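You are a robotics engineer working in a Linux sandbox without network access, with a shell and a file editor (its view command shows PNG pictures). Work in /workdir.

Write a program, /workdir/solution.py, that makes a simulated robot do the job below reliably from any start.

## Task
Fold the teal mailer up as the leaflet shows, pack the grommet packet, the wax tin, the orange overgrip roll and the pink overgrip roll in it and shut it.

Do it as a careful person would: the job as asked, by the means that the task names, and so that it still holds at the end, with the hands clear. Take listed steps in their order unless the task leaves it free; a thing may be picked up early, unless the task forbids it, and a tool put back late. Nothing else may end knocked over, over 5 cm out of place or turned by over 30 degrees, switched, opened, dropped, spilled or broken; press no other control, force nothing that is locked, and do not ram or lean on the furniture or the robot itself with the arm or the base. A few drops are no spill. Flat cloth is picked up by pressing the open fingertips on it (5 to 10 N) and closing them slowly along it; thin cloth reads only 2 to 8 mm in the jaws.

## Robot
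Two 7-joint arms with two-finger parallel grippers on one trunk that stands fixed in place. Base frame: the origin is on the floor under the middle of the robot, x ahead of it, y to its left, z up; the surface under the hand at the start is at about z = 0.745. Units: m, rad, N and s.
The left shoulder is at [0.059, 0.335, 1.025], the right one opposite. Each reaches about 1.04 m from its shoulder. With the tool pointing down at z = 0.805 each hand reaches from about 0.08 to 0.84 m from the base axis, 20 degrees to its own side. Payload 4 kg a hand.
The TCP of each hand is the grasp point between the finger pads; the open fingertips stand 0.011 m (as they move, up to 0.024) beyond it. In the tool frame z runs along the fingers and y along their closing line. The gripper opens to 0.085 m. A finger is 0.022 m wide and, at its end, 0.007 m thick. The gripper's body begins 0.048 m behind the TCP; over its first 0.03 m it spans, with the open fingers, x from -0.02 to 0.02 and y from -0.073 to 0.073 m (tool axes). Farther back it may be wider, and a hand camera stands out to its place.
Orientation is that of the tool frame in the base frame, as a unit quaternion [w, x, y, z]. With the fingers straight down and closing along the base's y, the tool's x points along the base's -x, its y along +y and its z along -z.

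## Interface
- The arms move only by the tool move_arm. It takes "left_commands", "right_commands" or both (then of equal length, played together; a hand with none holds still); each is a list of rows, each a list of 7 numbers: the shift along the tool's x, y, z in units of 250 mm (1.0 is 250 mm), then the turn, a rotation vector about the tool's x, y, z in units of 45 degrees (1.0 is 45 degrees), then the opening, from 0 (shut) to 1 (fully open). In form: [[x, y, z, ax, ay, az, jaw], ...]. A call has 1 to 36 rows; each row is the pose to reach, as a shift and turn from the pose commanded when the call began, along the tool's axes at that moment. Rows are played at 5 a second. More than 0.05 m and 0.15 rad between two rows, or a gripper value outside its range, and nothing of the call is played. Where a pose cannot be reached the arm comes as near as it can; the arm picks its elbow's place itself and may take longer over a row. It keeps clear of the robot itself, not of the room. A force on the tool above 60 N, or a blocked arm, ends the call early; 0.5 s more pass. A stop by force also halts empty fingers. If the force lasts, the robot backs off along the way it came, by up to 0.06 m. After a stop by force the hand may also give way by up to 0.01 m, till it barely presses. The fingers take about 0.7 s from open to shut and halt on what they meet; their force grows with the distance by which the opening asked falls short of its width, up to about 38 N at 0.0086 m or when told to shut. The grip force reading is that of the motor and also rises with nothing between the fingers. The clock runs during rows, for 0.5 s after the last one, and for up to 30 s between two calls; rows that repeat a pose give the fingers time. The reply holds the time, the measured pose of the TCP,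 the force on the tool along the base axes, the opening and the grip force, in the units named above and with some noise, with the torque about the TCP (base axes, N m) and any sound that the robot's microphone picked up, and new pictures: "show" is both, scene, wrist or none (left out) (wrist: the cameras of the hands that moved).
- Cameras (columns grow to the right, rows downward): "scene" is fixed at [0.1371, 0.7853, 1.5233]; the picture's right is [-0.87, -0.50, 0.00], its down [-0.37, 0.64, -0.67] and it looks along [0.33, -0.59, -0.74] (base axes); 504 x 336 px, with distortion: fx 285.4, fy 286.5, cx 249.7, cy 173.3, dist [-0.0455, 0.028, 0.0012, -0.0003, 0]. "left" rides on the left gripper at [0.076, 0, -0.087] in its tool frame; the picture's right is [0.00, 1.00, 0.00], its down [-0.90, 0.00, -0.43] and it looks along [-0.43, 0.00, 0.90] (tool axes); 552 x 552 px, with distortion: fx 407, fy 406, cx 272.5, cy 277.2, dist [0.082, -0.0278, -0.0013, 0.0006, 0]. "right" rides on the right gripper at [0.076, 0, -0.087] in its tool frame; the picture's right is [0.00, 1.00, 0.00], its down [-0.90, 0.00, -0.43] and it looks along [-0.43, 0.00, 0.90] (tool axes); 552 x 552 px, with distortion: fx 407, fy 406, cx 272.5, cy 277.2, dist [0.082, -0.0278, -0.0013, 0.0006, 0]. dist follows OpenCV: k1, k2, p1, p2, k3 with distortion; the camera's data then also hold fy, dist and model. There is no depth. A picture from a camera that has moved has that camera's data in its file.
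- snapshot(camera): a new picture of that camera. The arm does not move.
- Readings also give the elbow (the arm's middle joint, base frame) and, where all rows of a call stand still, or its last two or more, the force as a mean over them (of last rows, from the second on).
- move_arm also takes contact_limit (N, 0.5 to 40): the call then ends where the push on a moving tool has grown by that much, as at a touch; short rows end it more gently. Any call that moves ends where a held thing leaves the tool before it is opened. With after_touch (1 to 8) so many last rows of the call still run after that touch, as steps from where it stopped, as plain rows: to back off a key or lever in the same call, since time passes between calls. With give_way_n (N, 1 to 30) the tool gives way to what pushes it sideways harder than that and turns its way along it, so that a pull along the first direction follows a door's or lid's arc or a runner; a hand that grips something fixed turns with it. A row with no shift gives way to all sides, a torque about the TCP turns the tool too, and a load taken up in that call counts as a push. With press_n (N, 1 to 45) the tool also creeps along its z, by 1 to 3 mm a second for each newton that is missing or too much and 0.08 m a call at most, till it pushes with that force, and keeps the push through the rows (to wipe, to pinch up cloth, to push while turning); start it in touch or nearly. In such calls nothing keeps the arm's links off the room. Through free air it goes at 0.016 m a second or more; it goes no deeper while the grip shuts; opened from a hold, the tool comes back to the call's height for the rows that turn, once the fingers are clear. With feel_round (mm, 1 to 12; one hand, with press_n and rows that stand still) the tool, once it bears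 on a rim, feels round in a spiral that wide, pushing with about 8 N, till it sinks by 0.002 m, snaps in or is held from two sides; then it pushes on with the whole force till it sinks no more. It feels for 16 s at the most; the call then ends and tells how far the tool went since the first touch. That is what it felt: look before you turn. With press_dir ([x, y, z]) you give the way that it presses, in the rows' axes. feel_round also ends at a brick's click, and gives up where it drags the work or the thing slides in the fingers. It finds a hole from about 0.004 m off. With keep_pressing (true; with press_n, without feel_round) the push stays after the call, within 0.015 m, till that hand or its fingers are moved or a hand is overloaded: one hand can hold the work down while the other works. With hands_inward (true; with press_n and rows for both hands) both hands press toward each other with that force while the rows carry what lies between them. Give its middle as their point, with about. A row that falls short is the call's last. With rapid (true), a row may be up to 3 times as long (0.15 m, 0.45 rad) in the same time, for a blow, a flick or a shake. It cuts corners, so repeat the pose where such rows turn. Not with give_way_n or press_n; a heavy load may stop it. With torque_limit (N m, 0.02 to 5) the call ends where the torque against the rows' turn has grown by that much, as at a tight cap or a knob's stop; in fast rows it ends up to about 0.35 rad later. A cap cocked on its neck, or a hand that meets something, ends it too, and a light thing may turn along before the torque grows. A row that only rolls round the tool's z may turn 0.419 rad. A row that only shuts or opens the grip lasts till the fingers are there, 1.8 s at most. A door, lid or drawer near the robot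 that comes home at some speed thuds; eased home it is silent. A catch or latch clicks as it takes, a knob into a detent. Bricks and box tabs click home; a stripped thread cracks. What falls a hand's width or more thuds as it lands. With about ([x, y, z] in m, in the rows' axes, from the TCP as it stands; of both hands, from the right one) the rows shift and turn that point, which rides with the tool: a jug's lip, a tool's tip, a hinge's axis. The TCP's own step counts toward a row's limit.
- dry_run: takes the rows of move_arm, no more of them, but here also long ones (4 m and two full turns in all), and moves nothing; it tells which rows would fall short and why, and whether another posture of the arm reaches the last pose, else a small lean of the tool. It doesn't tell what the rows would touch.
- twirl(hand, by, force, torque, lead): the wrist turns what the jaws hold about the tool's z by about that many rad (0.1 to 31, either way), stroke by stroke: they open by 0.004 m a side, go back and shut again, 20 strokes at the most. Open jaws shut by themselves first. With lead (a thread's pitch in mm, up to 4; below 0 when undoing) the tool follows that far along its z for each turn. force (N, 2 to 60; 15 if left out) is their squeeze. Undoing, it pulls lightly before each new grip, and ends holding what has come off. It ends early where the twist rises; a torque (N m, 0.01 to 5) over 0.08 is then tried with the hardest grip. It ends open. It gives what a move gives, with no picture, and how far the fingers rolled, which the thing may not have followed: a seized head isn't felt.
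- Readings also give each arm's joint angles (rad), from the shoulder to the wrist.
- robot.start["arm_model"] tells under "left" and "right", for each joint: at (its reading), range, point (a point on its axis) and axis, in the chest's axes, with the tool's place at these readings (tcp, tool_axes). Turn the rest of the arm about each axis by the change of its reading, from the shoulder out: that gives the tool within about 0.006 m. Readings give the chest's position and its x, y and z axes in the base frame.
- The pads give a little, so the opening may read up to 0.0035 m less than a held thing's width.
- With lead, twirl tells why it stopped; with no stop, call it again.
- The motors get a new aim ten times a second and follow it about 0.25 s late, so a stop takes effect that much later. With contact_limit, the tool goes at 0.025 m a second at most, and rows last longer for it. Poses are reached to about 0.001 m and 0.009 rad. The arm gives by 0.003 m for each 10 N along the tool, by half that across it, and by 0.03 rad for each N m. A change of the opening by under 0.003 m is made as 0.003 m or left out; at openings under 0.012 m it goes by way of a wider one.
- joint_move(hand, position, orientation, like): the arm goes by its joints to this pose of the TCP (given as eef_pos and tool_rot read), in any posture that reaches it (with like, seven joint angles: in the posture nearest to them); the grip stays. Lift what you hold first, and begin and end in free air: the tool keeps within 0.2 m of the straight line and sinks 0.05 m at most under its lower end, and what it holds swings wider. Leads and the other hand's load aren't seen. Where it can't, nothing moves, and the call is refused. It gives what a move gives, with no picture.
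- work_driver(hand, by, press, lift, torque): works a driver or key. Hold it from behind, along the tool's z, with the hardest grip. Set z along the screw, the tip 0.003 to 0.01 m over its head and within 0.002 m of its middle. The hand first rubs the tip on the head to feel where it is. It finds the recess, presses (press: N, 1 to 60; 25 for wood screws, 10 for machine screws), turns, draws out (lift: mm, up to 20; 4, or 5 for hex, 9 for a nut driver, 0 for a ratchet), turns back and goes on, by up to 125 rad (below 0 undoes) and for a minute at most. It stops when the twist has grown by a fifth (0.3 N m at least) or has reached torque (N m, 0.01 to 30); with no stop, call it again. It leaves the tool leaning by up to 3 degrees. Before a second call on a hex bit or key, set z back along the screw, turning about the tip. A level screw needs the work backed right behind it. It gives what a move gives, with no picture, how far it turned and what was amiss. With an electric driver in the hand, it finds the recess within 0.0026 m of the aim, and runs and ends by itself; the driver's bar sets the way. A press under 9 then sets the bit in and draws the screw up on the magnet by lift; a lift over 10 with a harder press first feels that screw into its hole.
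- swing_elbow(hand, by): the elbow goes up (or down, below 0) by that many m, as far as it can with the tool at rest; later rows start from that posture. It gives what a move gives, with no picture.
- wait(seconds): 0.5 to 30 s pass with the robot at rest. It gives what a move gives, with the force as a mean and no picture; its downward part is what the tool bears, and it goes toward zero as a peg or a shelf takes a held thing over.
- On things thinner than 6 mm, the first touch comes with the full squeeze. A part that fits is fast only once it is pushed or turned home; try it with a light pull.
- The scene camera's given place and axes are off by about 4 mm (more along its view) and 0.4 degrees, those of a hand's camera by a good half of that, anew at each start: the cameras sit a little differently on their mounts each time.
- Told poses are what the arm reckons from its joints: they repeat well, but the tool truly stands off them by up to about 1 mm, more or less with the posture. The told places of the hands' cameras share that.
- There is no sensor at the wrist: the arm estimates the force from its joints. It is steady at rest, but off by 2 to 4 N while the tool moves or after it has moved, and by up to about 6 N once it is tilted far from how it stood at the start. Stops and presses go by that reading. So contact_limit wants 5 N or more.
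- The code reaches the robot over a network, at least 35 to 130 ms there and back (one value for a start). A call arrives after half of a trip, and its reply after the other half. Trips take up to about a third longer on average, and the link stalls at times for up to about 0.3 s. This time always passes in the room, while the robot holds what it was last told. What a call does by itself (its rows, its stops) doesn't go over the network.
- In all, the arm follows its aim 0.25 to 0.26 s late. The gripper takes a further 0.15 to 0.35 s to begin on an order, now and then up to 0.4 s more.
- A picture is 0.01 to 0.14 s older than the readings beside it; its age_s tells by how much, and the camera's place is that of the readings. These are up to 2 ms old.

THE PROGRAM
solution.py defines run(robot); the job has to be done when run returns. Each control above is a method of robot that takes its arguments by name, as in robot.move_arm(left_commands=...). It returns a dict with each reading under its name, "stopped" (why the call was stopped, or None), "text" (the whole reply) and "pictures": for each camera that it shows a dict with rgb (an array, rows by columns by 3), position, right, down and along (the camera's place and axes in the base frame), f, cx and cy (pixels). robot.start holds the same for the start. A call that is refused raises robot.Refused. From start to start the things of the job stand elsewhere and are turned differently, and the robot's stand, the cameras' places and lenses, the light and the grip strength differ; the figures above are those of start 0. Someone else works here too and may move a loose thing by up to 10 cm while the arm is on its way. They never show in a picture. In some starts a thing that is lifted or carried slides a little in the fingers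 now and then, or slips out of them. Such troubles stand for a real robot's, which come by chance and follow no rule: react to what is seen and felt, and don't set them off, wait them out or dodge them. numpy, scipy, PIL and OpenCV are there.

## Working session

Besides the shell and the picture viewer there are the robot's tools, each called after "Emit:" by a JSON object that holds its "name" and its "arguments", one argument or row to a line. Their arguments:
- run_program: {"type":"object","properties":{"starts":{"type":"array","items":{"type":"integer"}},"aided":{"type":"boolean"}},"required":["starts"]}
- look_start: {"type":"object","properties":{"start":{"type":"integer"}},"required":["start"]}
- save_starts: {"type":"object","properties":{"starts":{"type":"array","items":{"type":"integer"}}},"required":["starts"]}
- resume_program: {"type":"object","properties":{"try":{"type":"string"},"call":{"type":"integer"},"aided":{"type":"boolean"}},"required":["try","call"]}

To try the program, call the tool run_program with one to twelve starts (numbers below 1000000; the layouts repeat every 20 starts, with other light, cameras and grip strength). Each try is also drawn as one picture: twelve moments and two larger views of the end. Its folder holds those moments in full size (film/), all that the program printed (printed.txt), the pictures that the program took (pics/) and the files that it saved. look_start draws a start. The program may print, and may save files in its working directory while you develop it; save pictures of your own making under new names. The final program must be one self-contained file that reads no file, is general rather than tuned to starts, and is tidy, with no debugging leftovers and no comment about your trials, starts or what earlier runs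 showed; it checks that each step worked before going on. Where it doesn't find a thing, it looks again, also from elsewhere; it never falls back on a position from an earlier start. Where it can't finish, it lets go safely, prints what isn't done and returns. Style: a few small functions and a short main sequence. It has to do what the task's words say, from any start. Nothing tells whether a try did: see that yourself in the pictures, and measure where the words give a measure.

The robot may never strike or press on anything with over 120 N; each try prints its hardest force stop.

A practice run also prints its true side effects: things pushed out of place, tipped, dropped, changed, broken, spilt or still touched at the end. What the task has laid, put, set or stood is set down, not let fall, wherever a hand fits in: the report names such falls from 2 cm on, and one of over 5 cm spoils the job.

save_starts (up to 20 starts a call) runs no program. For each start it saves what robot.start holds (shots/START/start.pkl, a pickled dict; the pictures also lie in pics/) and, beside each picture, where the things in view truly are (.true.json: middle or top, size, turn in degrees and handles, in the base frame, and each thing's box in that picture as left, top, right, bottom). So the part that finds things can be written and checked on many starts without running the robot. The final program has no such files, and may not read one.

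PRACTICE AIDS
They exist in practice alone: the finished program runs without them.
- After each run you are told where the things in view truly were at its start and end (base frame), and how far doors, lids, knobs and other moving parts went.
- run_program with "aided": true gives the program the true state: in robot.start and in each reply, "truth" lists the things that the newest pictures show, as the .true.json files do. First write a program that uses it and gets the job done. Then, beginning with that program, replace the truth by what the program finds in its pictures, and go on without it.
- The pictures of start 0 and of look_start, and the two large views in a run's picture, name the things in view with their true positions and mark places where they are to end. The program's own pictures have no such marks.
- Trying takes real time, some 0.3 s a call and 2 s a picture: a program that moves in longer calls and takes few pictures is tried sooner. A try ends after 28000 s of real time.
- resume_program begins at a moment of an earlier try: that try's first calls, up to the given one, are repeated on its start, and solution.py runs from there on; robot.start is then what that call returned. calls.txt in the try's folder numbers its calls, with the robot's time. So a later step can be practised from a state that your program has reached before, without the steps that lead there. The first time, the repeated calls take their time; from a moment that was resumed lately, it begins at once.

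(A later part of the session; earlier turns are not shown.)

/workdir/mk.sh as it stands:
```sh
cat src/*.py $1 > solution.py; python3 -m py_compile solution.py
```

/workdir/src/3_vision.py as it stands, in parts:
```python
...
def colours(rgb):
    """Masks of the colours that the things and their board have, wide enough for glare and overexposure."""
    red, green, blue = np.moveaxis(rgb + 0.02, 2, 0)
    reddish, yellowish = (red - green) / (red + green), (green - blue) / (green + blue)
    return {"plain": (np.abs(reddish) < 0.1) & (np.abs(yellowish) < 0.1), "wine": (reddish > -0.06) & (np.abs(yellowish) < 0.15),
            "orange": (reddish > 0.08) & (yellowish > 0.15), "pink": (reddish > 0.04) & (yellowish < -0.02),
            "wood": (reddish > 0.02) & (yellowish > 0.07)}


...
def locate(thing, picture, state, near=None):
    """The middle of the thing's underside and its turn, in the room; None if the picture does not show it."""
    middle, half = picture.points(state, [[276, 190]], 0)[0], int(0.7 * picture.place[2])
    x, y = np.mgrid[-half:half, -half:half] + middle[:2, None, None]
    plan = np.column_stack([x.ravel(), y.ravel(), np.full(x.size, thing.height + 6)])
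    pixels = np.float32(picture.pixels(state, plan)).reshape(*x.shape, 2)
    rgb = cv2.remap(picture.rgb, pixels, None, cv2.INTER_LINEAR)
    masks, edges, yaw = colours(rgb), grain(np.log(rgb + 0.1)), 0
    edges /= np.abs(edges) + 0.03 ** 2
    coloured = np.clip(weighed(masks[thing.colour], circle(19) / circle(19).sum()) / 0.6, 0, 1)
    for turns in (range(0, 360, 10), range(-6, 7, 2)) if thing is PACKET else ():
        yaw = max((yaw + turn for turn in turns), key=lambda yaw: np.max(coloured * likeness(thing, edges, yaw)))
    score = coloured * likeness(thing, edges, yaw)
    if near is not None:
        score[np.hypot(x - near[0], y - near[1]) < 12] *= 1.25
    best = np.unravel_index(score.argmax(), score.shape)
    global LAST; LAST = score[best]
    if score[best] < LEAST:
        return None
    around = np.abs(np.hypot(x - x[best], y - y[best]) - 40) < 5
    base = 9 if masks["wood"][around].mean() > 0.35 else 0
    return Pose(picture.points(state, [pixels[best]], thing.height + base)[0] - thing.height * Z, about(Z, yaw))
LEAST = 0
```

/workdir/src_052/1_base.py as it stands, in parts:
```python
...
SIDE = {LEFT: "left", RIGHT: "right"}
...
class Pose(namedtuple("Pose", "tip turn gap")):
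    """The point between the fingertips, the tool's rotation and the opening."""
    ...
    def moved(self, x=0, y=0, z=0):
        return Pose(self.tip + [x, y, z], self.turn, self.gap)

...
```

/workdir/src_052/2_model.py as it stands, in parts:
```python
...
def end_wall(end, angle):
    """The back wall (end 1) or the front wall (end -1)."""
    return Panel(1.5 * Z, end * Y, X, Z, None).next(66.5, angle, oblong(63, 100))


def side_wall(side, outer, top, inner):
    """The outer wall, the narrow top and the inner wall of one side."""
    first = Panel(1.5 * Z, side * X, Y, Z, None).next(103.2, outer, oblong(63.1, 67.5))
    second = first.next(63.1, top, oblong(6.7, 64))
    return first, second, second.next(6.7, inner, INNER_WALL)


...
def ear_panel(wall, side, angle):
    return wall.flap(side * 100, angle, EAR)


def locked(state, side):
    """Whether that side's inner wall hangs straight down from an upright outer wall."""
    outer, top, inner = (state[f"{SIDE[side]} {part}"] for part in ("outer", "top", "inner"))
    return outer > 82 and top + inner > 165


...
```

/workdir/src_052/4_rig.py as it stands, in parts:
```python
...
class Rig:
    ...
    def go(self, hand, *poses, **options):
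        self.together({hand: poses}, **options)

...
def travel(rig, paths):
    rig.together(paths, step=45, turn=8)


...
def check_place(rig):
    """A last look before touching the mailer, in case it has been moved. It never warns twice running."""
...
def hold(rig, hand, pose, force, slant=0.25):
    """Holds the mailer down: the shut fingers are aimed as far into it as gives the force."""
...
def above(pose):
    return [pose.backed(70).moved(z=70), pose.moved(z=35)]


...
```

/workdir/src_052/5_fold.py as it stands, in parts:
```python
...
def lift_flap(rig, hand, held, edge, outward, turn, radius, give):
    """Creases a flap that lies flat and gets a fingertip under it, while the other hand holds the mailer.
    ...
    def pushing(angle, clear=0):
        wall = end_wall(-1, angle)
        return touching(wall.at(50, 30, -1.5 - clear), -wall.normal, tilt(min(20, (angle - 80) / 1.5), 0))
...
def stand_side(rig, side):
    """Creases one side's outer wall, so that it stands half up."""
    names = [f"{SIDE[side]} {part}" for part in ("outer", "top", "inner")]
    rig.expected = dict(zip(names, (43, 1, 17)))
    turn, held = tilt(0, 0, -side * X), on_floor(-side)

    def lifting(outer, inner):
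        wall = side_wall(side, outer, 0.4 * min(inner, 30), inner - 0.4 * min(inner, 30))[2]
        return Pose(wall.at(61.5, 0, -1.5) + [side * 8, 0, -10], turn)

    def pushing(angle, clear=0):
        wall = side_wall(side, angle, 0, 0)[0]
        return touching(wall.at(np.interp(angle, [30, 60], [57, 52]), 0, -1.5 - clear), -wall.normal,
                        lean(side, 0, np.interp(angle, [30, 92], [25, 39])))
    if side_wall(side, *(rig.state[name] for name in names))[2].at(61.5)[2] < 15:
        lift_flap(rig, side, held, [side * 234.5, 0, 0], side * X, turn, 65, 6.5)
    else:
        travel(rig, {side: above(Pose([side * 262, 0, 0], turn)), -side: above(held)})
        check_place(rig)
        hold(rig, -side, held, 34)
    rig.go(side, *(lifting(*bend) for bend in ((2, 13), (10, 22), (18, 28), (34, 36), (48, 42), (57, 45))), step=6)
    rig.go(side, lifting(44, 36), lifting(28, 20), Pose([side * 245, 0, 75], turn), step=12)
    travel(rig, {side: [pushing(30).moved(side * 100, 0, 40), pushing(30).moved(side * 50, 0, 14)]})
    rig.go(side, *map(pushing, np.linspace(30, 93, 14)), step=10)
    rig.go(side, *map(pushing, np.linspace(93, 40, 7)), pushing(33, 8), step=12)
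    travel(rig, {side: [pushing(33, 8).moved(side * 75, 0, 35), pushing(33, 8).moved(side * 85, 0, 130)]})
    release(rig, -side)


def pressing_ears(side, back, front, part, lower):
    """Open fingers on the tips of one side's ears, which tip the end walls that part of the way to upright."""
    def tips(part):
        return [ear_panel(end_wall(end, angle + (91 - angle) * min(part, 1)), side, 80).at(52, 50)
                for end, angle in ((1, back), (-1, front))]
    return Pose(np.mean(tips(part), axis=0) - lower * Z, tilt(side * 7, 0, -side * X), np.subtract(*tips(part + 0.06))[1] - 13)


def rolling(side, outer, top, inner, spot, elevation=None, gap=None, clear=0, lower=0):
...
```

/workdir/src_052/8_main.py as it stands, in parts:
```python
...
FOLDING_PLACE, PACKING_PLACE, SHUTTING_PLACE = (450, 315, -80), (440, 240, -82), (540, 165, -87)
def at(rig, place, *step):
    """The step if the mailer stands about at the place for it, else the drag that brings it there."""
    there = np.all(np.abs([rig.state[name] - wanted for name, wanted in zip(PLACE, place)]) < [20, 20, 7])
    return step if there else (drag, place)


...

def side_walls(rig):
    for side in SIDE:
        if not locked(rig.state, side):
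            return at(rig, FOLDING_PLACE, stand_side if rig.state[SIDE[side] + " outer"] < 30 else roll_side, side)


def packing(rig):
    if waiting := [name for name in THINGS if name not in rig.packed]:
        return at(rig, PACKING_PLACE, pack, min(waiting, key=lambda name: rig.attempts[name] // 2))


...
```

```bash
cd /workdir && W=230 N=75 ./lg 052 'stand_side|lift_flap|^==|hold:' | head -90
```

```text
--- 052_start7
==look #8 t=310 cpu=0.5 TRUE x=455 y=315 yaw=-79 lbe=81 lfe=80 lW=6 lO=44 lI=20 rbe=77 rfe=81 | ERR x-0.6 y-0.9 yaw+0.4
==look #36 t=360 cpu=0.4 TRUE x=455 y=318 yaw=-79 B=91 F=91 L=-1 lbe=81 lfe=90 lW=-4 lO=90 lT=93 lI=86 rbe=73 rfe=76 | ERR x-0.5 y-0.7 yaw+0.3 lbe+8.6 lW+10.3 lT-3.0 lI+3.7 rbe+6.0 rfe+4.1
#37 lift_flap:650 L[-33 -6 43] d[0.3 -0.6 -0.4] g0 F[1 -2 1] R[251 0 35] d[-0.1 0.1 0.4] g0 F[0 1 2]
#41 hold:593 L[-33 -5 10] d[0.2 0 -0] g0 F[0 -1 0]
#42 hold:597 L[-33 -5 8] d[0.9 -0.1 8.4] g0 F[0 -4 21]
#43 hold:597 L[-33 -5 8] d[1.5 -0.1 13.9] g0 F[1 -6 35]
#44 lift_flap:653 Lhold F[1 -6 35] R[251 0 6] d[0.3 -0.1 0.6] g0 F[-1 1 0]
#45 lift_flap:654 Lhold F[1 -6 35] R[252 0 0] d[0.5 -0.4 2.6] g0 F[4 0 5]
#46 lift_flap:656 Lhold F[1 -6 35] R[250 0 0] d[-0.3 -0 0.7] g0 F[2 0 0]
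#47 lift_flap:659 Lhold F[1 -6 35] R[244 -1 0] d[4.8 -0.6 0.4] g0 F[7 -3 3]
#48 lift_flap:659 Lhold F[1 -6 35] R[244 -1 0] d[6.5 -0.6 0.5] g0 F[9 -3 3]
#49 lift_flap:667 Lhold F[0 -6 35] R[222 0 48] d[4 0.4 1.2] g0 F[6 1 3]
#50 lift_flap:668 Lhold F[1 -6 36] R[254 -1 10] d[-0.1 -0.9 -0] g0 F[1 2 0]
#51 stand_side:787 Lhold F[0 -5 36] R[137 -1 111] d[0.2 -1.2 0.3] g0 F[1 1 0]
#52 stand_side:788 Lhold F[-1 -5 35] R[245 -1 76] d[0.1 -0.8 0.6] g0 F[1 1 1]
#53 stand_side:789 Lhold F[0 -5 35] R[208 -1 34] d[-0.4 -0.7 0.5] g0 F[-1 2 -4]
#54 stand_side:790 Lhold F[0 -5 35] R[109 0 55] d[0.2 -0.1 0.7] g0 F[0 1 -2]
#55 stand_side:791 Lhold F[0 -5 35] R[162 0 15] d[0 -0.3 0.3] g0 F[-1 2 -3]
#56 stand_side:792 Lhold F[1 -5 35] R[247 1 145] d[0.1 0.6 0.2] g0 F[0 1 -2]
==look #63 t=412 cpu=0.4 TRUE x=455 y=318 yaw=-79 B=91 F=91 L=-1 lbe=81 lfe=90 lW=-4 lO=90 lT=93 lI=86 rbe=74 rfe=77 | ERR x+0.3 y-0.1 yaw+0.3 B-2.8 lbe+8.6 lW+10.0 lT-2.9 lI+3.7 rbe+4.7 rfe+3.0 rT+5.7 rI+5.0
#64 stand_side:784 L[-34 -5 43] d[-0.6 0.4 -0.1] g0 F[1 -2 1] R[262 0 36] d[0 0.4 0.6] g0 F[2 0 1]
#68 hold:593 L[-33 -4 10] d[-0.2 0.6 -0.1] g0 F[0 -1 1]
#69 hold:597 L[-34 -4 7] d[0.5 0.6 8.3] g0 F[1 -5 19]
#70 hold:597 L[-34 -4 7] d[1.1 0.5 14] g0 F[1 -7 34]
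#71 stand_side:787 Lhold F[1 -7 34] R[137 0 111] d[0.1 0.2 0.1] g0 F[-1 1 0]
#72 stand_side:788 Lhold F[1 -7 34] R[245 0 75] d[-0.1 0.1 -0.1] g0 F[0 -1 0]
#73 stand_side:789 Lhold F[2 -7 34] R[209 0 33] d[0.1 0.3 -0.3] g0 F[0 0 -2]
#74 stand_side:790 Lhold F[1 -7 34] R[108 1 54] d[-0 0.6 0.3] g0 F[1 0 0]
#75 stand_side:791 Lhold F[1 -7 34] R[161 0 15] d[-0.6 0.4 0.2] g0 F[-1 0 0]
#76 stand_side:792 Lhold F[1 -7 34] R[247 0 145] d[0.7 0.1 0.2] g0 F[-1 2 -1]
==look #83 t=453 cpu=0.4 TRUE x=456 y=318 yaw=-79 B=87 F=88 L=-1 lbe=90 lfe=90 lW=-4 lO=90 lT=93 lI=86 rbe=75 rfe=78 rO=2 rT=4 rI=10 | ERR x-0.6 y-0.0 yaw+0.2 lW+9.7 lT-2.9 lI+3.6 rbe+4.3 rfe+2.6 rT+3.8 rI-3.8
#84 stand_side:784 L[-32 -5 43] d[0.7 -0.2 -0.5] g0 F[2 0 0] R[262 0 35] d[-0.3 0.1 -0.3] g0 F[-3 2 2]
#88 hold:593 L[-33 -5 10] d[-0.1 0 -0.4] g0 F[0 -1 1]
#89 hold:597 L[-34 -5 8] d[0.4 0.2 8.4] g0 F[0 -3 21]
#90 hold:597 L[-34 -5 8] d[1 0.2 13.2] g0 F[-1 -6 34]
#91 stand_side:787 Lhold F[-1 -5 33] R[136 -1 111] d[-0.4 -0.5 0.1] g0 F[1 0 1]
#92 stand_side:788 Lhold F[-1 -5 33] R[244 0 75] d[-0.6 0.2 -0] g0 F[-1 1 1]
#93 stand_side:789 Lhold F[-5 -4 32] R[220 6 37] d[11.1 5.5 3.8] g0 F[19 -1 6]
#94 stand_side:790 Lhold F[-5 -5 32] R[108 1 53] d[-0.4 0.5 -0.5] g0 F[-2 1 -2]
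#95 stand_side:791 Lhold F[-5 -5 32] R[161 0 15] d[-0.6 0.3 0.3] g0 F[-1 0 1]
#96 stand_side:792 Lhold F[-5 -5 32] R[247 0 146] d[0 -0.3 0.6] g0 F[-2 3 -3]
==look #103 t=493 cpu=0.5 TRUE x=457 y=323 yaw=-78 B=87 F=88 L=-1 lbe=90 lfe=90 lW=-4 lO=90 lT=93 lI=86 rbe=76 rfe=78 rO=3 rT=4 rI=11 | ERR x-0.2 y-1.1 yaw+0.3 lW+9.4 lT-2.8 lI+3.6 rbe+2.9 rT+5.0 rI-2.8
#104 stand_side:784 L[-33 -6 43] d[0.4 -0.7 0.2] g0 F[1 -1 1] R[262 0 35] d[-0.4 0.2 -0.2] g0 F[0 1 0]
#108 hold:593 L[-33 -5 10] d[-0.1 0.2 0.2] g0 F[1 -1 1]
#109 hold:597 L[-34 -4 7] d[0.5 0.6 8.1] g0 F[0 -5 20]
#110 hold:597 L[-34 -4 7] d[1.1 0.6 13.5] g0 F[1 -7 32]
#111 stand_side:787 Lhold F[1 -7 32] R[137 0 111] d[0.8 -0.5 -0.4] g0 F[2 -1 1]
#112 stand_side:788 Lhold F[1 -7 32] R[245 -1 75] d[0.1 -0.6 0.5] g0 F[0 0 -2]
#113 stand_side:789 Lhold F[1 -7 32] R[209 0 33] d[0.4 -0.3 -0.4] g0 F[-1 1 -1]
#114 stand_side:790 Lhold F[-2 -6 32] R[109 0 54] d[0.4 0.1 0.3] g0 F[2 -1 2]
#115 stand_side:791 Lhold F[-2 -6 32] R[162 0 15] d[0.3 -0.3 -0.2] g0 F[-2 2 -2]
#116 stand_side:792 Lhold F[-2 -5 32] R[247 0 145] d[0.4 0.2 0] g0 F[2 1 -2]
==look #123 t=533 cpu=0.4 TRUE x=458 y=325 yaw=-77 B=87 F=87 L=-1 lbe=90 lfe=90 lW=-3 lO=90 lT=93 lI=86 rbe=76 rfe=83 rO=5 rT=10 rI=16 | ERR x-0.1 y-1.1 yaw-0.2 lW+8.9 lT-2.8 lI+3.5 rbe+2.9 rfe-3.2 rO+36.6 rT-5.2 rI+5.3
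#128 hold:593 L[-33 -5 10] d[0.1 0.2 0.3] g0 F[1 0 0]
#129 hold:597 L[-34 -5 7] d[-0.3 0.4 8.3] g0 F[-1 -6 22]
#130 hold:597 L[-34 -5 7] d[0.3 0.3 13.2] g0 F[-1 -8 34]
==look #152 t=584 cpu=0.4 TRUE x=459 y=324 yaw=-77 B=89 F=89 L=-1 lbe=90 lfe=90 lW=-3 lO=90 lT=93 lI=87 rbe=90 rfe=90 rO=90 rT=89 rI=91 | ERR x-0.3 y+0.3 yaw-0.4 lW+8.4 lT-2.5 lI+3.3
==look #165 t=600 cpu=0.4 TRUE x=441 y=240 yaw=-82 B=89 F=89 L=-1 lbe=90 lfe=90 lW=-3 lO=90 lT=92 lI=88 rbe=90 rfe=90 rO=90 rT=89 rI=91 | ERR x-0.6 y-0.2 yaw+0.1 lW+7.8
==look #190 t=636 cpu=0.4 TRUE x=441 y=240 yaw=-82 B=89 F=89 L=-1 lbe=90 lfe=90 lW=-3 lO=90 lT=92 lI=88 rbe=90 rfe=90 rO=90 rT=89 rI=91 | ERR x-0.2 y+0.1 yaw+0.1 lW+7.2
==look #233 t=691 cpu=0.4 TRUE x=441 y=240 yaw=-82 B=89 F=89 L=-1 lbe=90 lfe=90 lW=-3 lO=90 lT=92 lI=88 rbe=90 rfe=90 rO=90 rT=89 rI=91 | ERR x-0.2 y-0.1 yaw+0.1 lW+6.6
==look #273 t=742 cpu=0.4 TRUE x=441 y=241 yaw=-82 B=89 F=89 L=-1 lbe=90 lfe=90 lW=-3 lO=90 lT=92 lI=88 rbe=90 rfe=90 rO=90 rT=89 rI=91 | ERR x+0.1 y-0.6 yaw+0.1 lW+6.1
==look #297 t=770 cpu=0.4 TRUE x=441 y=241 yaw=-82 B=89 F=89 L=-1 lbe=90 lfe=90 lW=-3 lO=90 lT=92 lI=88 rbe=90 rfe=90 rO=90 rT=89 rI=91 | ERR x+0.1 y-0.6 yaw+0.1 lW+5.6
```

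```bash
cd /workdir && python3 - <<'EOF'
s=open('src/3_vision.py').read()
s=s.replace('''"wine": (reddish > -0.06) & (np.abs(yellowish) < 0.15),''','''"wine": (reddish > -0.06) & (np.abs(yellowish - 0.04) < 0.11),''')
open('src/3_vision.py','w').write(s)
EOF
sh mk.sh; OMP_NUM_THREADS=1 python3 t10.py
python3 - <<'EOF'
s=open('/workdir/src/3_vision.py').read()
s=s.replace('''    global LAST; LAST = score[best]
    if score[best] < LEAST:''','''    if score[best] < 0.66:''').replace("LEAST = 0\n","")
open('/workdir/src/3_vision.py','w').write(s)
s=open('/workdir/src/5_fold.py').read()
s=s.replace('''    """Open fingers on the tips of one side's ears, which tip the end walls that part of the way to upright."""
    def tips(part):
        return [ear_panel(end_wall(end, angle + (91 - angle) * min(part, 1)), side, 80).at(52, 50)
                for end, angle in ((1, back), (-1, front))]''','''    """Open fingers on the tips of one side's ears, which tip the end walls that part of the way to upright.

    They also lead the ears inward, clear of the side wall that stands half up beneath them.
    """
    def tips(part):
        return [ear_panel(end_wall(end, angle + (91 - angle) * min(part, 1)), side, min(89, 80 + 14 * part)).at(52, 50)
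                for end, angle in ((1, back), (-1, front))]''')
old=s[s.index('    if side_wall(side, *(rig.state[name] for name in names))[2].at(61.5)[2] < 15:'):s.index('    travel(rig, {side: [pushing(30).moved(side * 100, 0, 40)')]
s=s.replace(old,'''    edge_height = side_wall(side, *(rig.state[name] for name in names))[2].at(61.5)[2]
    if edge_height < 15:
        lift_flap(rig, side, held, [side * 234.5, 0, 0], side * X, turn, 65, 6.5)
    else:
        travel(rig, {side: above(Pose([side * 262, 0, 0], turn)), -side: above(held)})
        check_place(rig)
        hold(rig, -side, held, 34)
    if edge_height < 45:
        rig.go(side, *(lifting(*bend) for bend in ((2, 13), (10, 22), (18, 28), (34, 36), (48, 42), (57, 45))), step=6)
        rig.go(side, lifting(44, 36), lifting(28, 20), Pose([side * 245, 0, 75], turn), step=12)
''')
open('/workdir/src/5_fold.py','w').write(s)
s=open('/workdir/src/8_main.py').read()
old=s[s.index('def side_walls'):s.index('def packing')]
s=s.replace(old,'''def side_walls(rig):
    sides = [side for side in SIDE if not locked(rig.state, side)]
    lying = [side for side in sides if rig.state[SIDE[side] + " outer"] < 30]
    if sides:
        return at(rig, FOLDING_PLACE, *((stand_side, lying[0]) if lying else (roll_side, sides[0])))


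''')
open('/workdir/src/8_main.py','w').write(s)
EOF
cd /workdir; sh mk.sh; cat fake.py | head -70
```

```text
wax tin cpu 0.09 hits 48 err sd [1.6 1.8 1.  0. ] max [4.6 4.7 2.5 0. ]
  weakest visible hits [('052/403_r', 0.77), ('052/400_r', 0.77), ('052/374_r', 0.79), ('2/000_r', 0.85), ('30/000_r', 0.87), ('1/000_r', 0.88)] median 0.94
  visible misses []
  strongest false [('052/406_r', 0.54), ('052/391_r', 0.53), ('28/000_r', 0.51), ('8/000_r', 0.5), ('22/000_r', 0.45), ('052/457_r', 0.41)]
import sys,pickle,inspect,numpy as np
import solution as S
from solution import *
import col
from kin import ARM
np.set_printoptions(precision=2,suppress=True,linewidth=200)
STEPN={'survey','unwind','look','lift_wing','fold_back','drag','fold_front','fold_ears','stand_side','roll_side','squeeze_side','fold_lid','shut_lid','pick_up','put_in','find','pack','back_off'}
class Fake:
    Refused=KeyError
    def __init__(s,i,collide):
        s.start=pickle.load(open(f'shots/{i}/start.pkl','rb')); s.r=dict(s.start,text='',stopped=None); s.collide=collide
        s.q={h:np.array(s.start[h+'_joint angles']) for h in ARM}; s.cmd={h:(np.array(s.start[h+'_eef_pos']),Rotation.from_quat(np.roll(s.start[h+'_tool_rot'],-1)),1.) for h in ARM}
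        s.rec={}; s.calls=0; s.rows=0
    def name(s):
        st=inspect.stack(0); n=[f for f in st if f.function in STEPN][0]; side=n.frame.f_locals.get('side','')
        return n.function+str(getattr(n.frame.f_locals.get('thing'),'name',''))[:4]+(str(side) if n.function not in('fold_lid',) else '')+(str(n.frame.f_locals.get('place','')) if n.function=='drag' else ''),any(f.function=='travel' for f in st),n.lineno
    def note(s,k,key,v,line):
        d=s.rec.setdefault(k,{})
        if key not in d or v<d[key][0]: d[key]=(v,line)
    def move_arm(s,left_commands=None,right_commands=None,**k):
        C={h:c for h,c in(('left',left_commands),('right',right_commands)) if c}; nm,free,line=s.name(); base=dict(s.cmd); s.calls+=1
        for i in range(len(next(iter(C.values())))):
            s.rows+=1
            for h,c in C.items():
                p0,R0,_=base[h]; r=np.array(c[i]); p=p0+R0.apply(r[:3]*.25); R=R0*Rotation.from_rotvec(r[3:6]*np.pi/4)
                assert np.linalg.norm(p-s.cmd[h][0])<0.05 and (s.cmd[h][1].inv()*R).magnitude()<0.15,(nm,line)
                s.cmd[h]=(p,R,r[6]); a=ARM[h]; s.q[h],e,an=a.ik(s.q[h],p,R.as_matrix())
                s.note(nm,h[0]+'err',-1000*(e+.3*an),line); m=np.minimum(s.q[h]-a.lim[:,0],a.lim[:,1]-s.q[h])
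                for j in(3,5,6): s.note(nm,h[0]+'j%d'%(j+1),m[j],line)
                P=a.fk(s.q[h])[2]; s.note(nm,'maxy',-P[:,1].max(),line)
            if s.collide and (i%2==0 or i==len(c)-1):
                H={}
                for h,hand in(('left',LEFT),('right',RIGHT)):
                    p,R,j=s.cmd[h]; q=s.rig.to_mailer(Pose(1000*p-TABLE*Z,R,85*j).backed(-finger_reach(85*j))); H[h]=col.hand(q.tip,q.turn,round(j*10)/10)
                if np.linalg.norm(s.cmd['left'][0]-s.cmd['right'][0])<.35: s.note(nm,'hands',col.between(H['left'],H['right'])[0],line)
                if free:
                    st=s.rig.state|(s.rig.expected if s.touched==nm else {}); kw=dict(B=st['back'],F=st['front'],L=st['lid'],K=st['tuck'])
                    for n in('left','right'): kw|={n[0]+a:st[n+' '+b] for a,b in dict(be='back ear',fe='front ear',W='wing',O='outer',T='top',I='inner').items()}
                    for h in C:
                        for g,a,b in col.gaps(H[h],col.panels(**kw),lim=8)[:1]: s.note(nm,'gap %s %s-%s'%(h[0],a,b),g,line)
        if not free: s.touched=nm if nm!=s.checked or True else None
        return s.reply()
    touched=None; checked=None
    def reply(s):
        for h in ARM:
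            p,R,j=s.cmd[h]; s.r[h+'_eef_pos']=p; s.r[h+'_tool_rot']=np.roll(R.as_quat(),1); s.r[h+'_grip_width']=max(j*.085,.002); s.r[h+'_joint angles']=s.q[h]
        s.r['heard']='click click'
        return dict(s.r)
    def joint_move(s,hand,position,orientation,like):
        R=Rotation.from_quat(np.roll(orientation,-1)); s.cmd[hand]=(np.array(position),R,s.cmd[hand][2]); s.q[hand],w=ARM[hand].follow(np.array(like),np.array(position),R.as_matrix())
        s.note(s.name()[0],hand[0]+'err',-1000*w,0); s.touched=None; return s.reply()
def main(i,collide):
    f=Fake(i,collide); x,y,yaw=col.LAY[i]
    init=Rig.__init__
    def new(self,robot): init0(self,robot); robot.rig=self
    Rig.__init__=new
    S.search=lambda st,*a:st|dict(x=1000*x,y=1000*y,yaw=yaw)
    S.run(f); return f
init0=Rig.__init__
S.fit=lambda st,*a:st; S.agreement=lambda *a:1; S.check_place=lambda rig:None; Rig.picture=lambda *a:None
Rig.push_up=lambda s,h:1.5*max(0,(s.holds[h].tip[2] if h in s.holds else -99)-s.aimed(h).tip[2])
def measured(s,h):
    p=s.aimed(h); fr=inspect.currentframe().f_back
    if fr.f_code.co_name=='lift_flap':
        L=fr.f_locals; return Pose(np.array(L['edge'])+11*L['outward'],p.turn)
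    return p.opened(max(p.gap,2))
Rig.measured=measured
Rig.give=lambda s,h:9; S.follow_mailer=lambda rig:0; S.holds_thing=lambda rig,thing:True
import json
def fake_sight(rig,thing,pose,near=None):
```

```bash
cd /workdir && python3 fake.py c sides 7 2>&1 | cut -c1-250 | head -20; sh mk.sh dev.py && cat >> solution.py <<'EOF'
SHOW={'raise_side','crease_top','fold_lid','shut_lid','leave_wing'}; MAXSET=3
EOF
```

```text
The mailer is folded, packed and shut.
layout 7 (0.459, 0.258, -84.0) 85 calls 693 rows
   look lj7 0.09@567, maxy -0.83@567
   stand_side-1 maxy -0.87@787
   roll_side-1 lj6 0.18@895, lj7 0.04@895, maxy -0.85@895, gap r link-rW 5.36@901
   roll_side1 hands 32.05@898, gap l link-L 8.00@895
   squeeze_side1 hands 17.63@861
```

Emit:
{"name": "run_program", "arguments": {
  "starts": [0,10,13,17],
  "aided": true
}}

```text
start 0: the program ran to its end; ended at 476 s after 287 calls; force stops 0; side effects: none; picture: runs/054_start0/film.png
truly, at the start (base frame, m): teal mailer middle [0.356, 0.292, 0.746], turned -71.0 degrees; grommet packet middle [0.403, -0.127, 0.765], turned -50.0 degrees; teal mailer inside top [0.36, 0.293, 0.748], turned -71.0 degrees; wax tin middle [0.453, -0.195, 0.764], turned -54.0 degrees; orange overgrip roll middle [0.322, -0.187, 0.767], turned -54.0 degrees; pink overgrip roll middle [0.372, -0.254, 0.767], turned -34.0 degrees; order board middle [0.389, -0.19, 0.749], turned -54.0 degrees; teal mailer right outer wall middle [0.4, 0.164, 0.746], turned to 0.0 degrees (shut 90.0, open 0.0); teal mailer right wall top middle [0.411, 0.131, 0.746], turned to 0.0 degrees (shut 90.0, open 0.0); teal mailer right back ear middle [0.49, 0.2, 0.746], turned to 0.0 degrees (shut 90.0, open 0.0);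 teal mailer right inner wall middle [0.422, 0.098, 0.746], turned to 0.0 degrees (shut 90.0, open 0.0); teal mailer right front ear middle [0.307, 0.137, 0.746], turned to -0.0 degrees (shut 90.0, open 0.0); teal mailer back wall middle [0.449, 0.323, 0.746], turned to -0.0 degrees (shut 90.0, open 0.0); teal mailer right lid wing middle [0.579, 0.246, 0.746], turned to 0.0 degrees (shut 90.0, open 0.0); teal mailer front wall middle [0.264, 0.26, 0.746], turned to 0.0 degrees (shut 90.0, open 0.0); teal mailer lid middle [0.54, 0.355, 0.746], turned to 0.0 degrees (shut 90.0, open 0.0)
truly, at the end (base frame, m): teal mailer middle [0.475, 0.254, 0.746], turned -73.0 degrees; teal mailer inside top [0.479, 0.255, 0.748], turned -73.0 degrees; teal mailer left inner wall middle [0.427, 0.412, 0.824], turned to 22.9 degrees (shut 90.0, open 0.0); teal mailer right inner wall middle [0.526, 0.087, 0.816], turned to 15.4 degrees (shut 90.0, open 0.0); teal mailer right front ear middle [0.458, 0.138, 0.785], turned to 77.6 degrees (shut 90.0, open 0.0); teal mailer right lid wing middle [0.635, 0.182, 0.858], turned to 0.2 degrees (shut 90.0, open 0.0); teal mailer left wall top middle [0.431, 0.399, 0.793], turned to 1.4 degrees (shut 90.0, open 0.0); teal mailer right wall top middle [0.521, 0.106, 0.788], turned to 4.2 degrees (shut 90.0, open 0.0); teal mailer left front ear middle [0.397, 0.34, 0.785], turned to 79.7 degrees (shut 90.0, open 0.0); teal mailer left lid wing middle [0.569, 0.404, 0.858], turned to -3.5 degrees (shut 90.0, open 0.0); teal mailer tuck flap middle [0.646, 0.306, 0.937], turned to 0.1 degrees (shut 90.0, open 0.0); teal mailer right back ear middle [0.56, 0.169, 0.787], turned to 77.3 degrees (shut 90.0, open 0.0); teal mailer left back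 ear middle [0.498, 0.37, 0.788], turned to 81.7 degrees (shut 90.0, open 0.0); teal mailer right outer wall middle [0.513, 0.132, 0.766], turned to 38.2 degrees (shut 90.0, open 0.0); teal mailer left outer wall middle [0.438, 0.375, 0.769], turned to 44.1 degrees (shut 90.0, open 0.0); teal mailer lid middle [0.601, 0.293, 0.857], turned to -0.5 degrees (shut 90.0, open 0.0)
truly, parts that move: teal mailer right outer wall turns from 90 (shut) to 0 (open) degrees: 0 at the start, 0 to 90.3 on the way, 38.2 at the end; teal mailer right wall top turns from 90 (shut) to 0 (open) degrees: 0 at the start, 0 to 17 on the way, 4.2 at the end; teal mailer right back ear turns from 90 (shut) to 0 (open) degrees: 0 at the start, -1.3 to 153.1 on the way, 77.3 at the end; teal mailer right inner wall turns from 90 (shut) to 0 (open) degrees: 0 at the start, 0 to 34.4 on the way, 15.4 at the end; teal mailer right front ear turns from 90 (shut) to 0 (open) degrees: -0 at the start, -0.9 to 154.3 on the way, 77.6 at the end; teal mailer back wall turns from 90 (shut) to 0 (open) degrees: -0 at the start, -0.1 to 95.3 on the way, 59.9 at the end; teal mailer right lid wing turns from 90 (shut) to 0 (open) degrees: 0 at the start, 0 to 0.3 on the way, 0.2 at the end; teal mailer front wall turns from 90 (shut) to 0 (open) degrees: 0 at the start, 0 to 84.7 on the way, 68.7 at the end
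Setback in 'roll_side': the fingers missed the ears.
Setback in 'roll_side': the fingers missed the ears.
Setback in 'roll_side': the fingers missed the ears.

start 10: the program ran to its end; ended at 656 s after 364 calls; force stops 2, the hardest at 60 N; side effects: none; picture: runs/054_start10/film.png
truly, at the start (base frame, m): teal mailer middle [0.416, 0.162, 0.746], turned -86.0 degrees; grommet packet middle [0.487, -0.274, 0.765], turned -113.0 degrees; teal mailer inside top [0.42, 0.162, 0.748], turned -86.0 degrees; wax tin middle [0.449, -0.349, 0.764], turned -117.0 degrees; orange overgrip roll middle [0.397, -0.229, 0.767], turned -117.0 degrees; pink overgrip roll middle [0.36, -0.304, 0.767], turned -97.0 degrees; teal mailer right back ear middle [0.52, 0.038, 0.746], turned to 0.0 degrees (shut 90.0, open 0.0); teal mailer back wall middle [0.514, 0.168, 0.746], turned to -0.0 degrees (shut 90.0, open 0.0); teal mailer right lid wing middle [0.619, 0.058, 0.746], turned to 0.0 degrees (shut 90.0, open 0.0); order board middle [0.425, -0.29, 0.749], turned -117.0 degrees; teal mailer lid middle [0.61, 0.174, 0.746], turned to 0.0 degrees (shut 90.0, open 0.0); teal mailer right outer wall middle [0.424, 0.027, 0.746], turned to 0.0 degrees (shut 90.0, open 0.0); teal mailer right wall top middle [0.426, -0.008, 0.746], turned to 0.0 degrees (shut 90.0, open 0.0); red scrap tray middle [0.541, -0.525, 0.759], turned -90.0 degrees; teal mailer right inner wall middle [0.428, -0.042, 0.746], turned to 0.0 degrees (shut 90.0, open 0.0); teal mailer tuck flap middle [0.702, 0.179, 0.746], turned to -0.0 degrees (shut 90.0, open 0.0)
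truly, at the end (base frame, m): teal mailer middle [0.472, 0.321, 0.746], turned -79.0 degrees; grommet packet middle [0.487, -0.274, 0.765], turned -113.0 degrees; teal mailer inside top [0.476, 0.321, 0.748], turned -79.0 degrees; wax tin middle [0.449, -0.349, 0.764], turned -117.0 degrees; orange overgrip roll middle [0.397, -0.229, 0.767], turned -117.0 degrees; pink overgrip roll middle [0.36, -0.304, 0.767], turned -97.0 degrees; teal mailer left inner wall middle [0.448, 0.436, 0.818], turned to 71.3 degrees (shut 90.0, open 0.0); teal mailer right inner wall middle [0.507, 0.145, 0.811], turned to 17.3 degrees (shut 90.0, open 0.0); teal mailer left wall top middle [0.443, 0.461, 0.799], turned to 26.3 degrees (shut 90.0, open 0.0); teal mailer right front ear middle [0.443, 0.207, 0.786], turned to 78.8 degrees (shut 90.0, open 0.0); teal mailer left lid wing middle [0.578, 0.46, 0.858], turned to -3.7 degrees (shut 90.0, open 0.0); teal mailer left front ear middle [0.401, 0.414, 0.786], turned to 79.3 degrees (shut 90.0, open 0.0); teal mailer right lid wing middle [0.623, 0.233, 0.859], turned to -0.6 degrees (shut 90.0, open 0.0); teal mailer right wall top middle [0.503, 0.166, 0.785], turned to -0.3 degrees (shut 90.0, open 0.0); teal mailer tuck flap middle [0.645, 0.356, 0.937], turned to 0.1 degrees (shut 90.0, open 0.0); teal mailer right back ear middle [0.546, 0.23, 0.787], turned to 82.1 degrees (shut 90.0, open 0.0)
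truly, parts that move: teal mailer right back ear turns from 90 (shut) to 0 (open) degrees: 0 at the start, -1.3 to 155.6 on the way, 82.1 at the end; teal mailer back wall turns from 90 (shut) to 0 (open) degrees: -0 at the start, -0.1 to 94.9 on the way, 60.9 at the end; teal mailer right lid wing turns from 90 (shut) to 0 (open) degrees: 0 at the start, -0.6 to 0.4 on the way, -0.6 at the end; teal mailer lid turns from 90 (shut) to 0 (open) degrees: 0 at the start, -1.2 to 7 on the way, -1.2 at the end; teal mailer right outer wall turns from 90 (shut) to 0 (open) degrees: 0 at the start, 0 to 92.6 on the way, 35 at the end; teal mailer right wall top turns from 90 (shut) to 0 (open) degrees: 0 at the start, -0.7 to 12.8 on the way, -0.3 at the end; teal mailer right inner wall turns from 90 (shut) to 0 (open) degrees: 0 at the start, -0.1 to 39.5 on the way, 17.3 at the end; teal mailer tuck flap turns from 90 (shut) to 0 (open) degrees: -0 at the start, -0 to 0.2 on the way, 0.1 at the end
Setback in 'fold_front': stopped in row 4 (left hand): the force on the tool passed its limit at 60 N (the readings are from after the stop); the commanded pose is now the measured one.
Setback in 'fold_front': stopped in row 10 (left hand): the force on the tool passed its limit at 60 N (the readings are from after the stop); the commanded pose is now the measured one.
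Setback in 'roll_side': stopped in row 3 (left hand): the held thing left the tool; the commanded pose is now the measured one.

start 13: the program ran to its end; ended at 735 s after 424 calls; force stops 0; side effects: none; picture: runs/054_start13/film.png
truly, at the start (base frame, m): teal mailer middle [0.365, 0.25, 0.746], turned -101.0 degrees; grommet packet middle [0.425, -0.108, 0.765], turned 8.0 degrees; teal mailer inside top [0.368, 0.249, 0.748], turned -101.0 degrees; wax tin middle [0.509, -0.102, 0.764], turned 4.0 degrees; orange overgrip roll middle [0.431, -0.208, 0.767], turned 4.0 degrees; pink overgrip roll middle [0.515, -0.202, 0.767], turned 24.0 degrees; teal mailer back wall middle [0.461, 0.231, 0.746], turned to -0.0 degrees (shut 90.0, open 0.0); teal mailer lid middle [0.555, 0.212, 0.746], turned to 0.0 degrees (shut 90.0, open 0.0); teal mailer right lid wing middle [0.534, 0.098, 0.746], turned to 0.0 degrees (shut 90.0, open 0.0); teal mailer right back ear middle [0.434, 0.104, 0.746], turned to 0.0 degrees (shut 90.0, open 0.0); teal mailer left lid wing middle [0.579, 0.325, 0.746], turned to 0.0 degrees (shut 90.0, open 0.0); teal mailer left back ear middle [0.485, 0.358, 0.746], turned to 0.0 degrees (shut 90.0, open 0.0); teal mailer tuck flap middle [0.646, 0.194, 0.746], turned to -0.0 degrees (shut 90.0, open 0.0); teal mailer right outer wall middle [0.338, 0.117, 0.746], turned to 0.0 degrees (shut 90.0, open 0.0); teal mailer left outer wall middle [0.391, 0.382, 0.746], turned to 0.0 degrees (shut 90.0, open 0.0); order board middle [0.47, -0.153, 0.749], turned 4.0 degrees
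truly, at the end (base frame, m): teal mailer middle [0.547, 0.163, 0.746], turned -86.0 degrees; teal mailer right wall top middle [0.554, 0.063, 0.81], turned to 87.8 degrees (shut 90.0, open 0.0); teal mailer left wall top middle [0.54, 0.263, 0.809], turned to 92.0 degrees (shut 90.0, open 0.0); teal mailer right front ear middle [0.517, 0.061, 0.777], turned to 89.6 degrees (shut 90.0, open 0.0); teal mailer right lid wing middle [0.553, 0.071, 0.784], turned to 89.0 degrees (shut 90.0, open 0.0); teal mailer left lid wing middle [0.541, 0.256, 0.784], turned to 87.9 degrees (shut 90.0, open 0.0); teal mailer left front ear middle [0.504, 0.261, 0.777], turned to 89.6 degrees (shut 90.0, open 0.0); teal mailer right outer wall middle [0.554, 0.06, 0.778], turned to 89.6 degrees (shut 90.0, open 0.0); teal mailer right inner wall middle [0.553, 0.067, 0.779], turned to 91.6 degrees (shut 90.0, open 0.0); teal mailer lid middle [0.548, 0.163, 0.807], turned to 91.5 degrees (shut 90.0, open 0.0); teal mailer left outer wall middle [0.54, 0.267, 0.778], turned to 89.6 degrees (shut 90.0, open 0.0); teal mailer left inner wall middle [0.541, 0.26, 0.778], turned to 88.4 degrees (shut 90.0, open 0.0); teal mailer front wall middle [0.48, 0.159, 0.778], turned to 89.4 degrees (shut 90.0, open 0.0); teal mailer tuck flap middle [0.484, 0.159, 0.777], turned to 88.1 degrees (shut 90.0, open 0.0); teal mailer back wall middle [0.613, 0.168, 0.778], turned to 90.6 degrees (shut 90.0, open 0.0); order board middle [0.47, -0.153, 0.749], turned 4.0 degrees
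truly, parts that move: teal mailer back wall turns from 90 (shut) to 0 (open) degrees: -0 at the start, -0.1 to 95 on the way, 90.6 at the end; teal mailer lid turns from 90 (shut) to 0 (open) degrees: 0 at the start, -1.7 to 91.5 on the way, 91.5 at the end; teal mailer right lid wing turns from 90 (shut) to 0 (open) degrees: 0 at the start, 0 to 90.5 on the way, 89 at the end; teal mailer right back ear turns from 90 (shut) to 0 (open) degrees: 0 at the start, -1.3 to 153.5 on the way, 90 at the end; teal mailer left lid wing turns from 90 (shut) to 0 (open) degrees: 0 at the start, -5.5 to 90.9 on the way, 87.9 at the end; teal mailer left back ear turns from 90 (shut) to 0 (open) degrees: 0 at the start, -1.4 to 154 on the way, 77.8 at the end; teal mailer tuck flap turns from 90 (shut) to 0 (open) degrees: -0 at the start, -0 to 101.1 on the way, 88.1 at the end; teal mailer right outer wall turns from 90 (shut) to 0 (open) degrees: 0 at the start, 0 to 90.4 on the way, 89.6 at the end
The mailer is folded, packed and shut.

start 17: the program ran to its end; ended at 743 s after 431 calls; force stops 0; side effects: none; picture: runs/054_start17/film.png
truly, at the start (base frame, m): teal mailer middle [0.366, 0.119, 0.746], turned -108.0 degrees; grommet packet middle [0.534, -0.302, 0.765], turned -154.0 degrees; teal mailer inside top [0.37, 0.118, 0.748], turned -108.0 degrees; wax tin middle [0.456, -0.333, 0.764], turned -158.0 degrees; orange overgrip roll middle [0.497, -0.209, 0.767], turned -158.0 degrees; pink overgrip roll middle [0.419, -0.24, 0.767], turned -138.0 degrees; teal mailer back wall middle [0.459, 0.088, 0.746], turned to -0.0 degrees (shut 90.0, open 0.0); teal mailer lid middle [0.551, 0.059, 0.746], turned to 0.0 degrees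 (shut 90.0, open 0.0); teal mailer left back ear middle [0.498, 0.212, 0.746], turned to 0.0 degrees (shut 90.0, open 0.0); teal mailer right back ear middle [0.418, -0.035, 0.746], turned to 0.0 degrees (shut 90.0, open 0.0); order board middle [0.477, -0.273, 0.749], turned -158.0 degrees; teal mailer left lid wing middle [0.588, 0.168, 0.746], turned to 0.0 degrees (shut 90.0, open 0.0); teal mailer right lid wing middle [0.517, -0.052, 0.746], turned to 0.0 degrees (shut 90.0, open 0.0); teal mailer left outer wall middle [0.408, 0.247, 0.746], turned to 0.0 degrees (shut 90.0, open 0.0); teal mailer right outer wall middle [0.324, -0.01, 0.746], turned to 0.0 degrees (shut 90.0, open 0.0); teal mailer front wall middle [0.273, 0.149, 0.746], turned to 0.0 degrees (shut 90.0, open 0.0)
truly, at the end (base frame, m): teal mailer middle [0.546, 0.165, 0.746], turned -87.0 degrees; teal mailer right wall top middle [0.552, 0.065, 0.81], turned to 88.4 degrees (shut 90.0, open 0.0); teal mailer left wall top middle [0.54, 0.265, 0.809], turned to 93.5 degrees (shut 90.0, open 0.0); teal mailer right front ear middle [0.515, 0.062, 0.777], turned to 89.6 degrees (shut 90.0, open 0.0); teal mailer right lid wing middle [0.551, 0.072, 0.784], turned to 89.0 degrees (shut 90.0, open 0.0); teal mailer left lid wing middle [0.54, 0.257, 0.784], turned to 87.9 degrees (shut 90.0, open 0.0); teal mailer left front ear middle [0.503, 0.262, 0.777], turned to 89.6 degrees (shut 90.0, open 0.0); teal mailer right outer wall middle [0.552, 0.061, 0.778], turned to 89.6 degrees (shut 90.0, open 0.0); teal mailer right inner wall middle [0.551, 0.068, 0.779], turned to 91.0 degrees (shut 90.0, open 0.0); teal mailer lid middle [0.547, 0.165, 0.807], turned to 91.5 degrees (shut 90.0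, open 0.0); teal mailer left outer wall middle [0.539, 0.268, 0.778], turned to 89.6 degrees (shut 90.0, open 0.0); teal mailer left inner wall middle [0.54, 0.261, 0.778], turned to 86.9 degrees (shut 90.0, open 0.0); teal mailer front wall middle [0.479, 0.161, 0.778], turned to 89.3 degrees (shut 90.0, open 0.0); teal mailer tuck flap middle [0.482, 0.161, 0.777], turned to 88.0 degrees (shut 90.0, open 0.0); teal mailer back wall middle [0.612, 0.169, 0.778], turned to 90.6 degrees (shut 90.0, open 0.0); mailer leaflet middle [0.803, 0.133, 0.878], turned -98.0 degrees
truly, parts that move: teal mailer back wall turns from 90 (shut) to 0 (open) degrees: -0 at the start, -0.1 to 94.1 on the way, 90.6 at the end; teal mailer lid turns from 90 (shut) to 0 (open) degrees: 0 at the start, -1.2 to 91.5 on the way, 91.5 at the end; teal mailer left back ear turns from 90 (shut) to 0 (open) degrees: 0 at the start, -1.3 to 155.4 on the way, 89.6 at the end; teal mailer right back ear turns from 90 (shut) to 0 (open) degrees: 0 at the start, -1.3 to 154.1 on the way, 89.6 at the end; teal mailer left lid wing turns from 90 (shut) to 0 (open) degrees: 0 at the start, -2.9 to 90.8 on the way, 87.9 at the end; teal mailer right lid wing turns from 90 (shut) to 0 (open) degrees: 0 at the start, -0.1 to 90.2 on the way, 89 at the end; teal mailer left outer wall turns from 90 (shut) to 0 (open) degrees: 0 at the start, 0 to 92.4 on the way, 89.6 at the end; teal mailer right outer wall turns from 90 (shut) to 0 (open) degrees: 0 at the start, 0 to 91 on the way, 89.6 at the end
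The mailer is folded, packed and shut.
```

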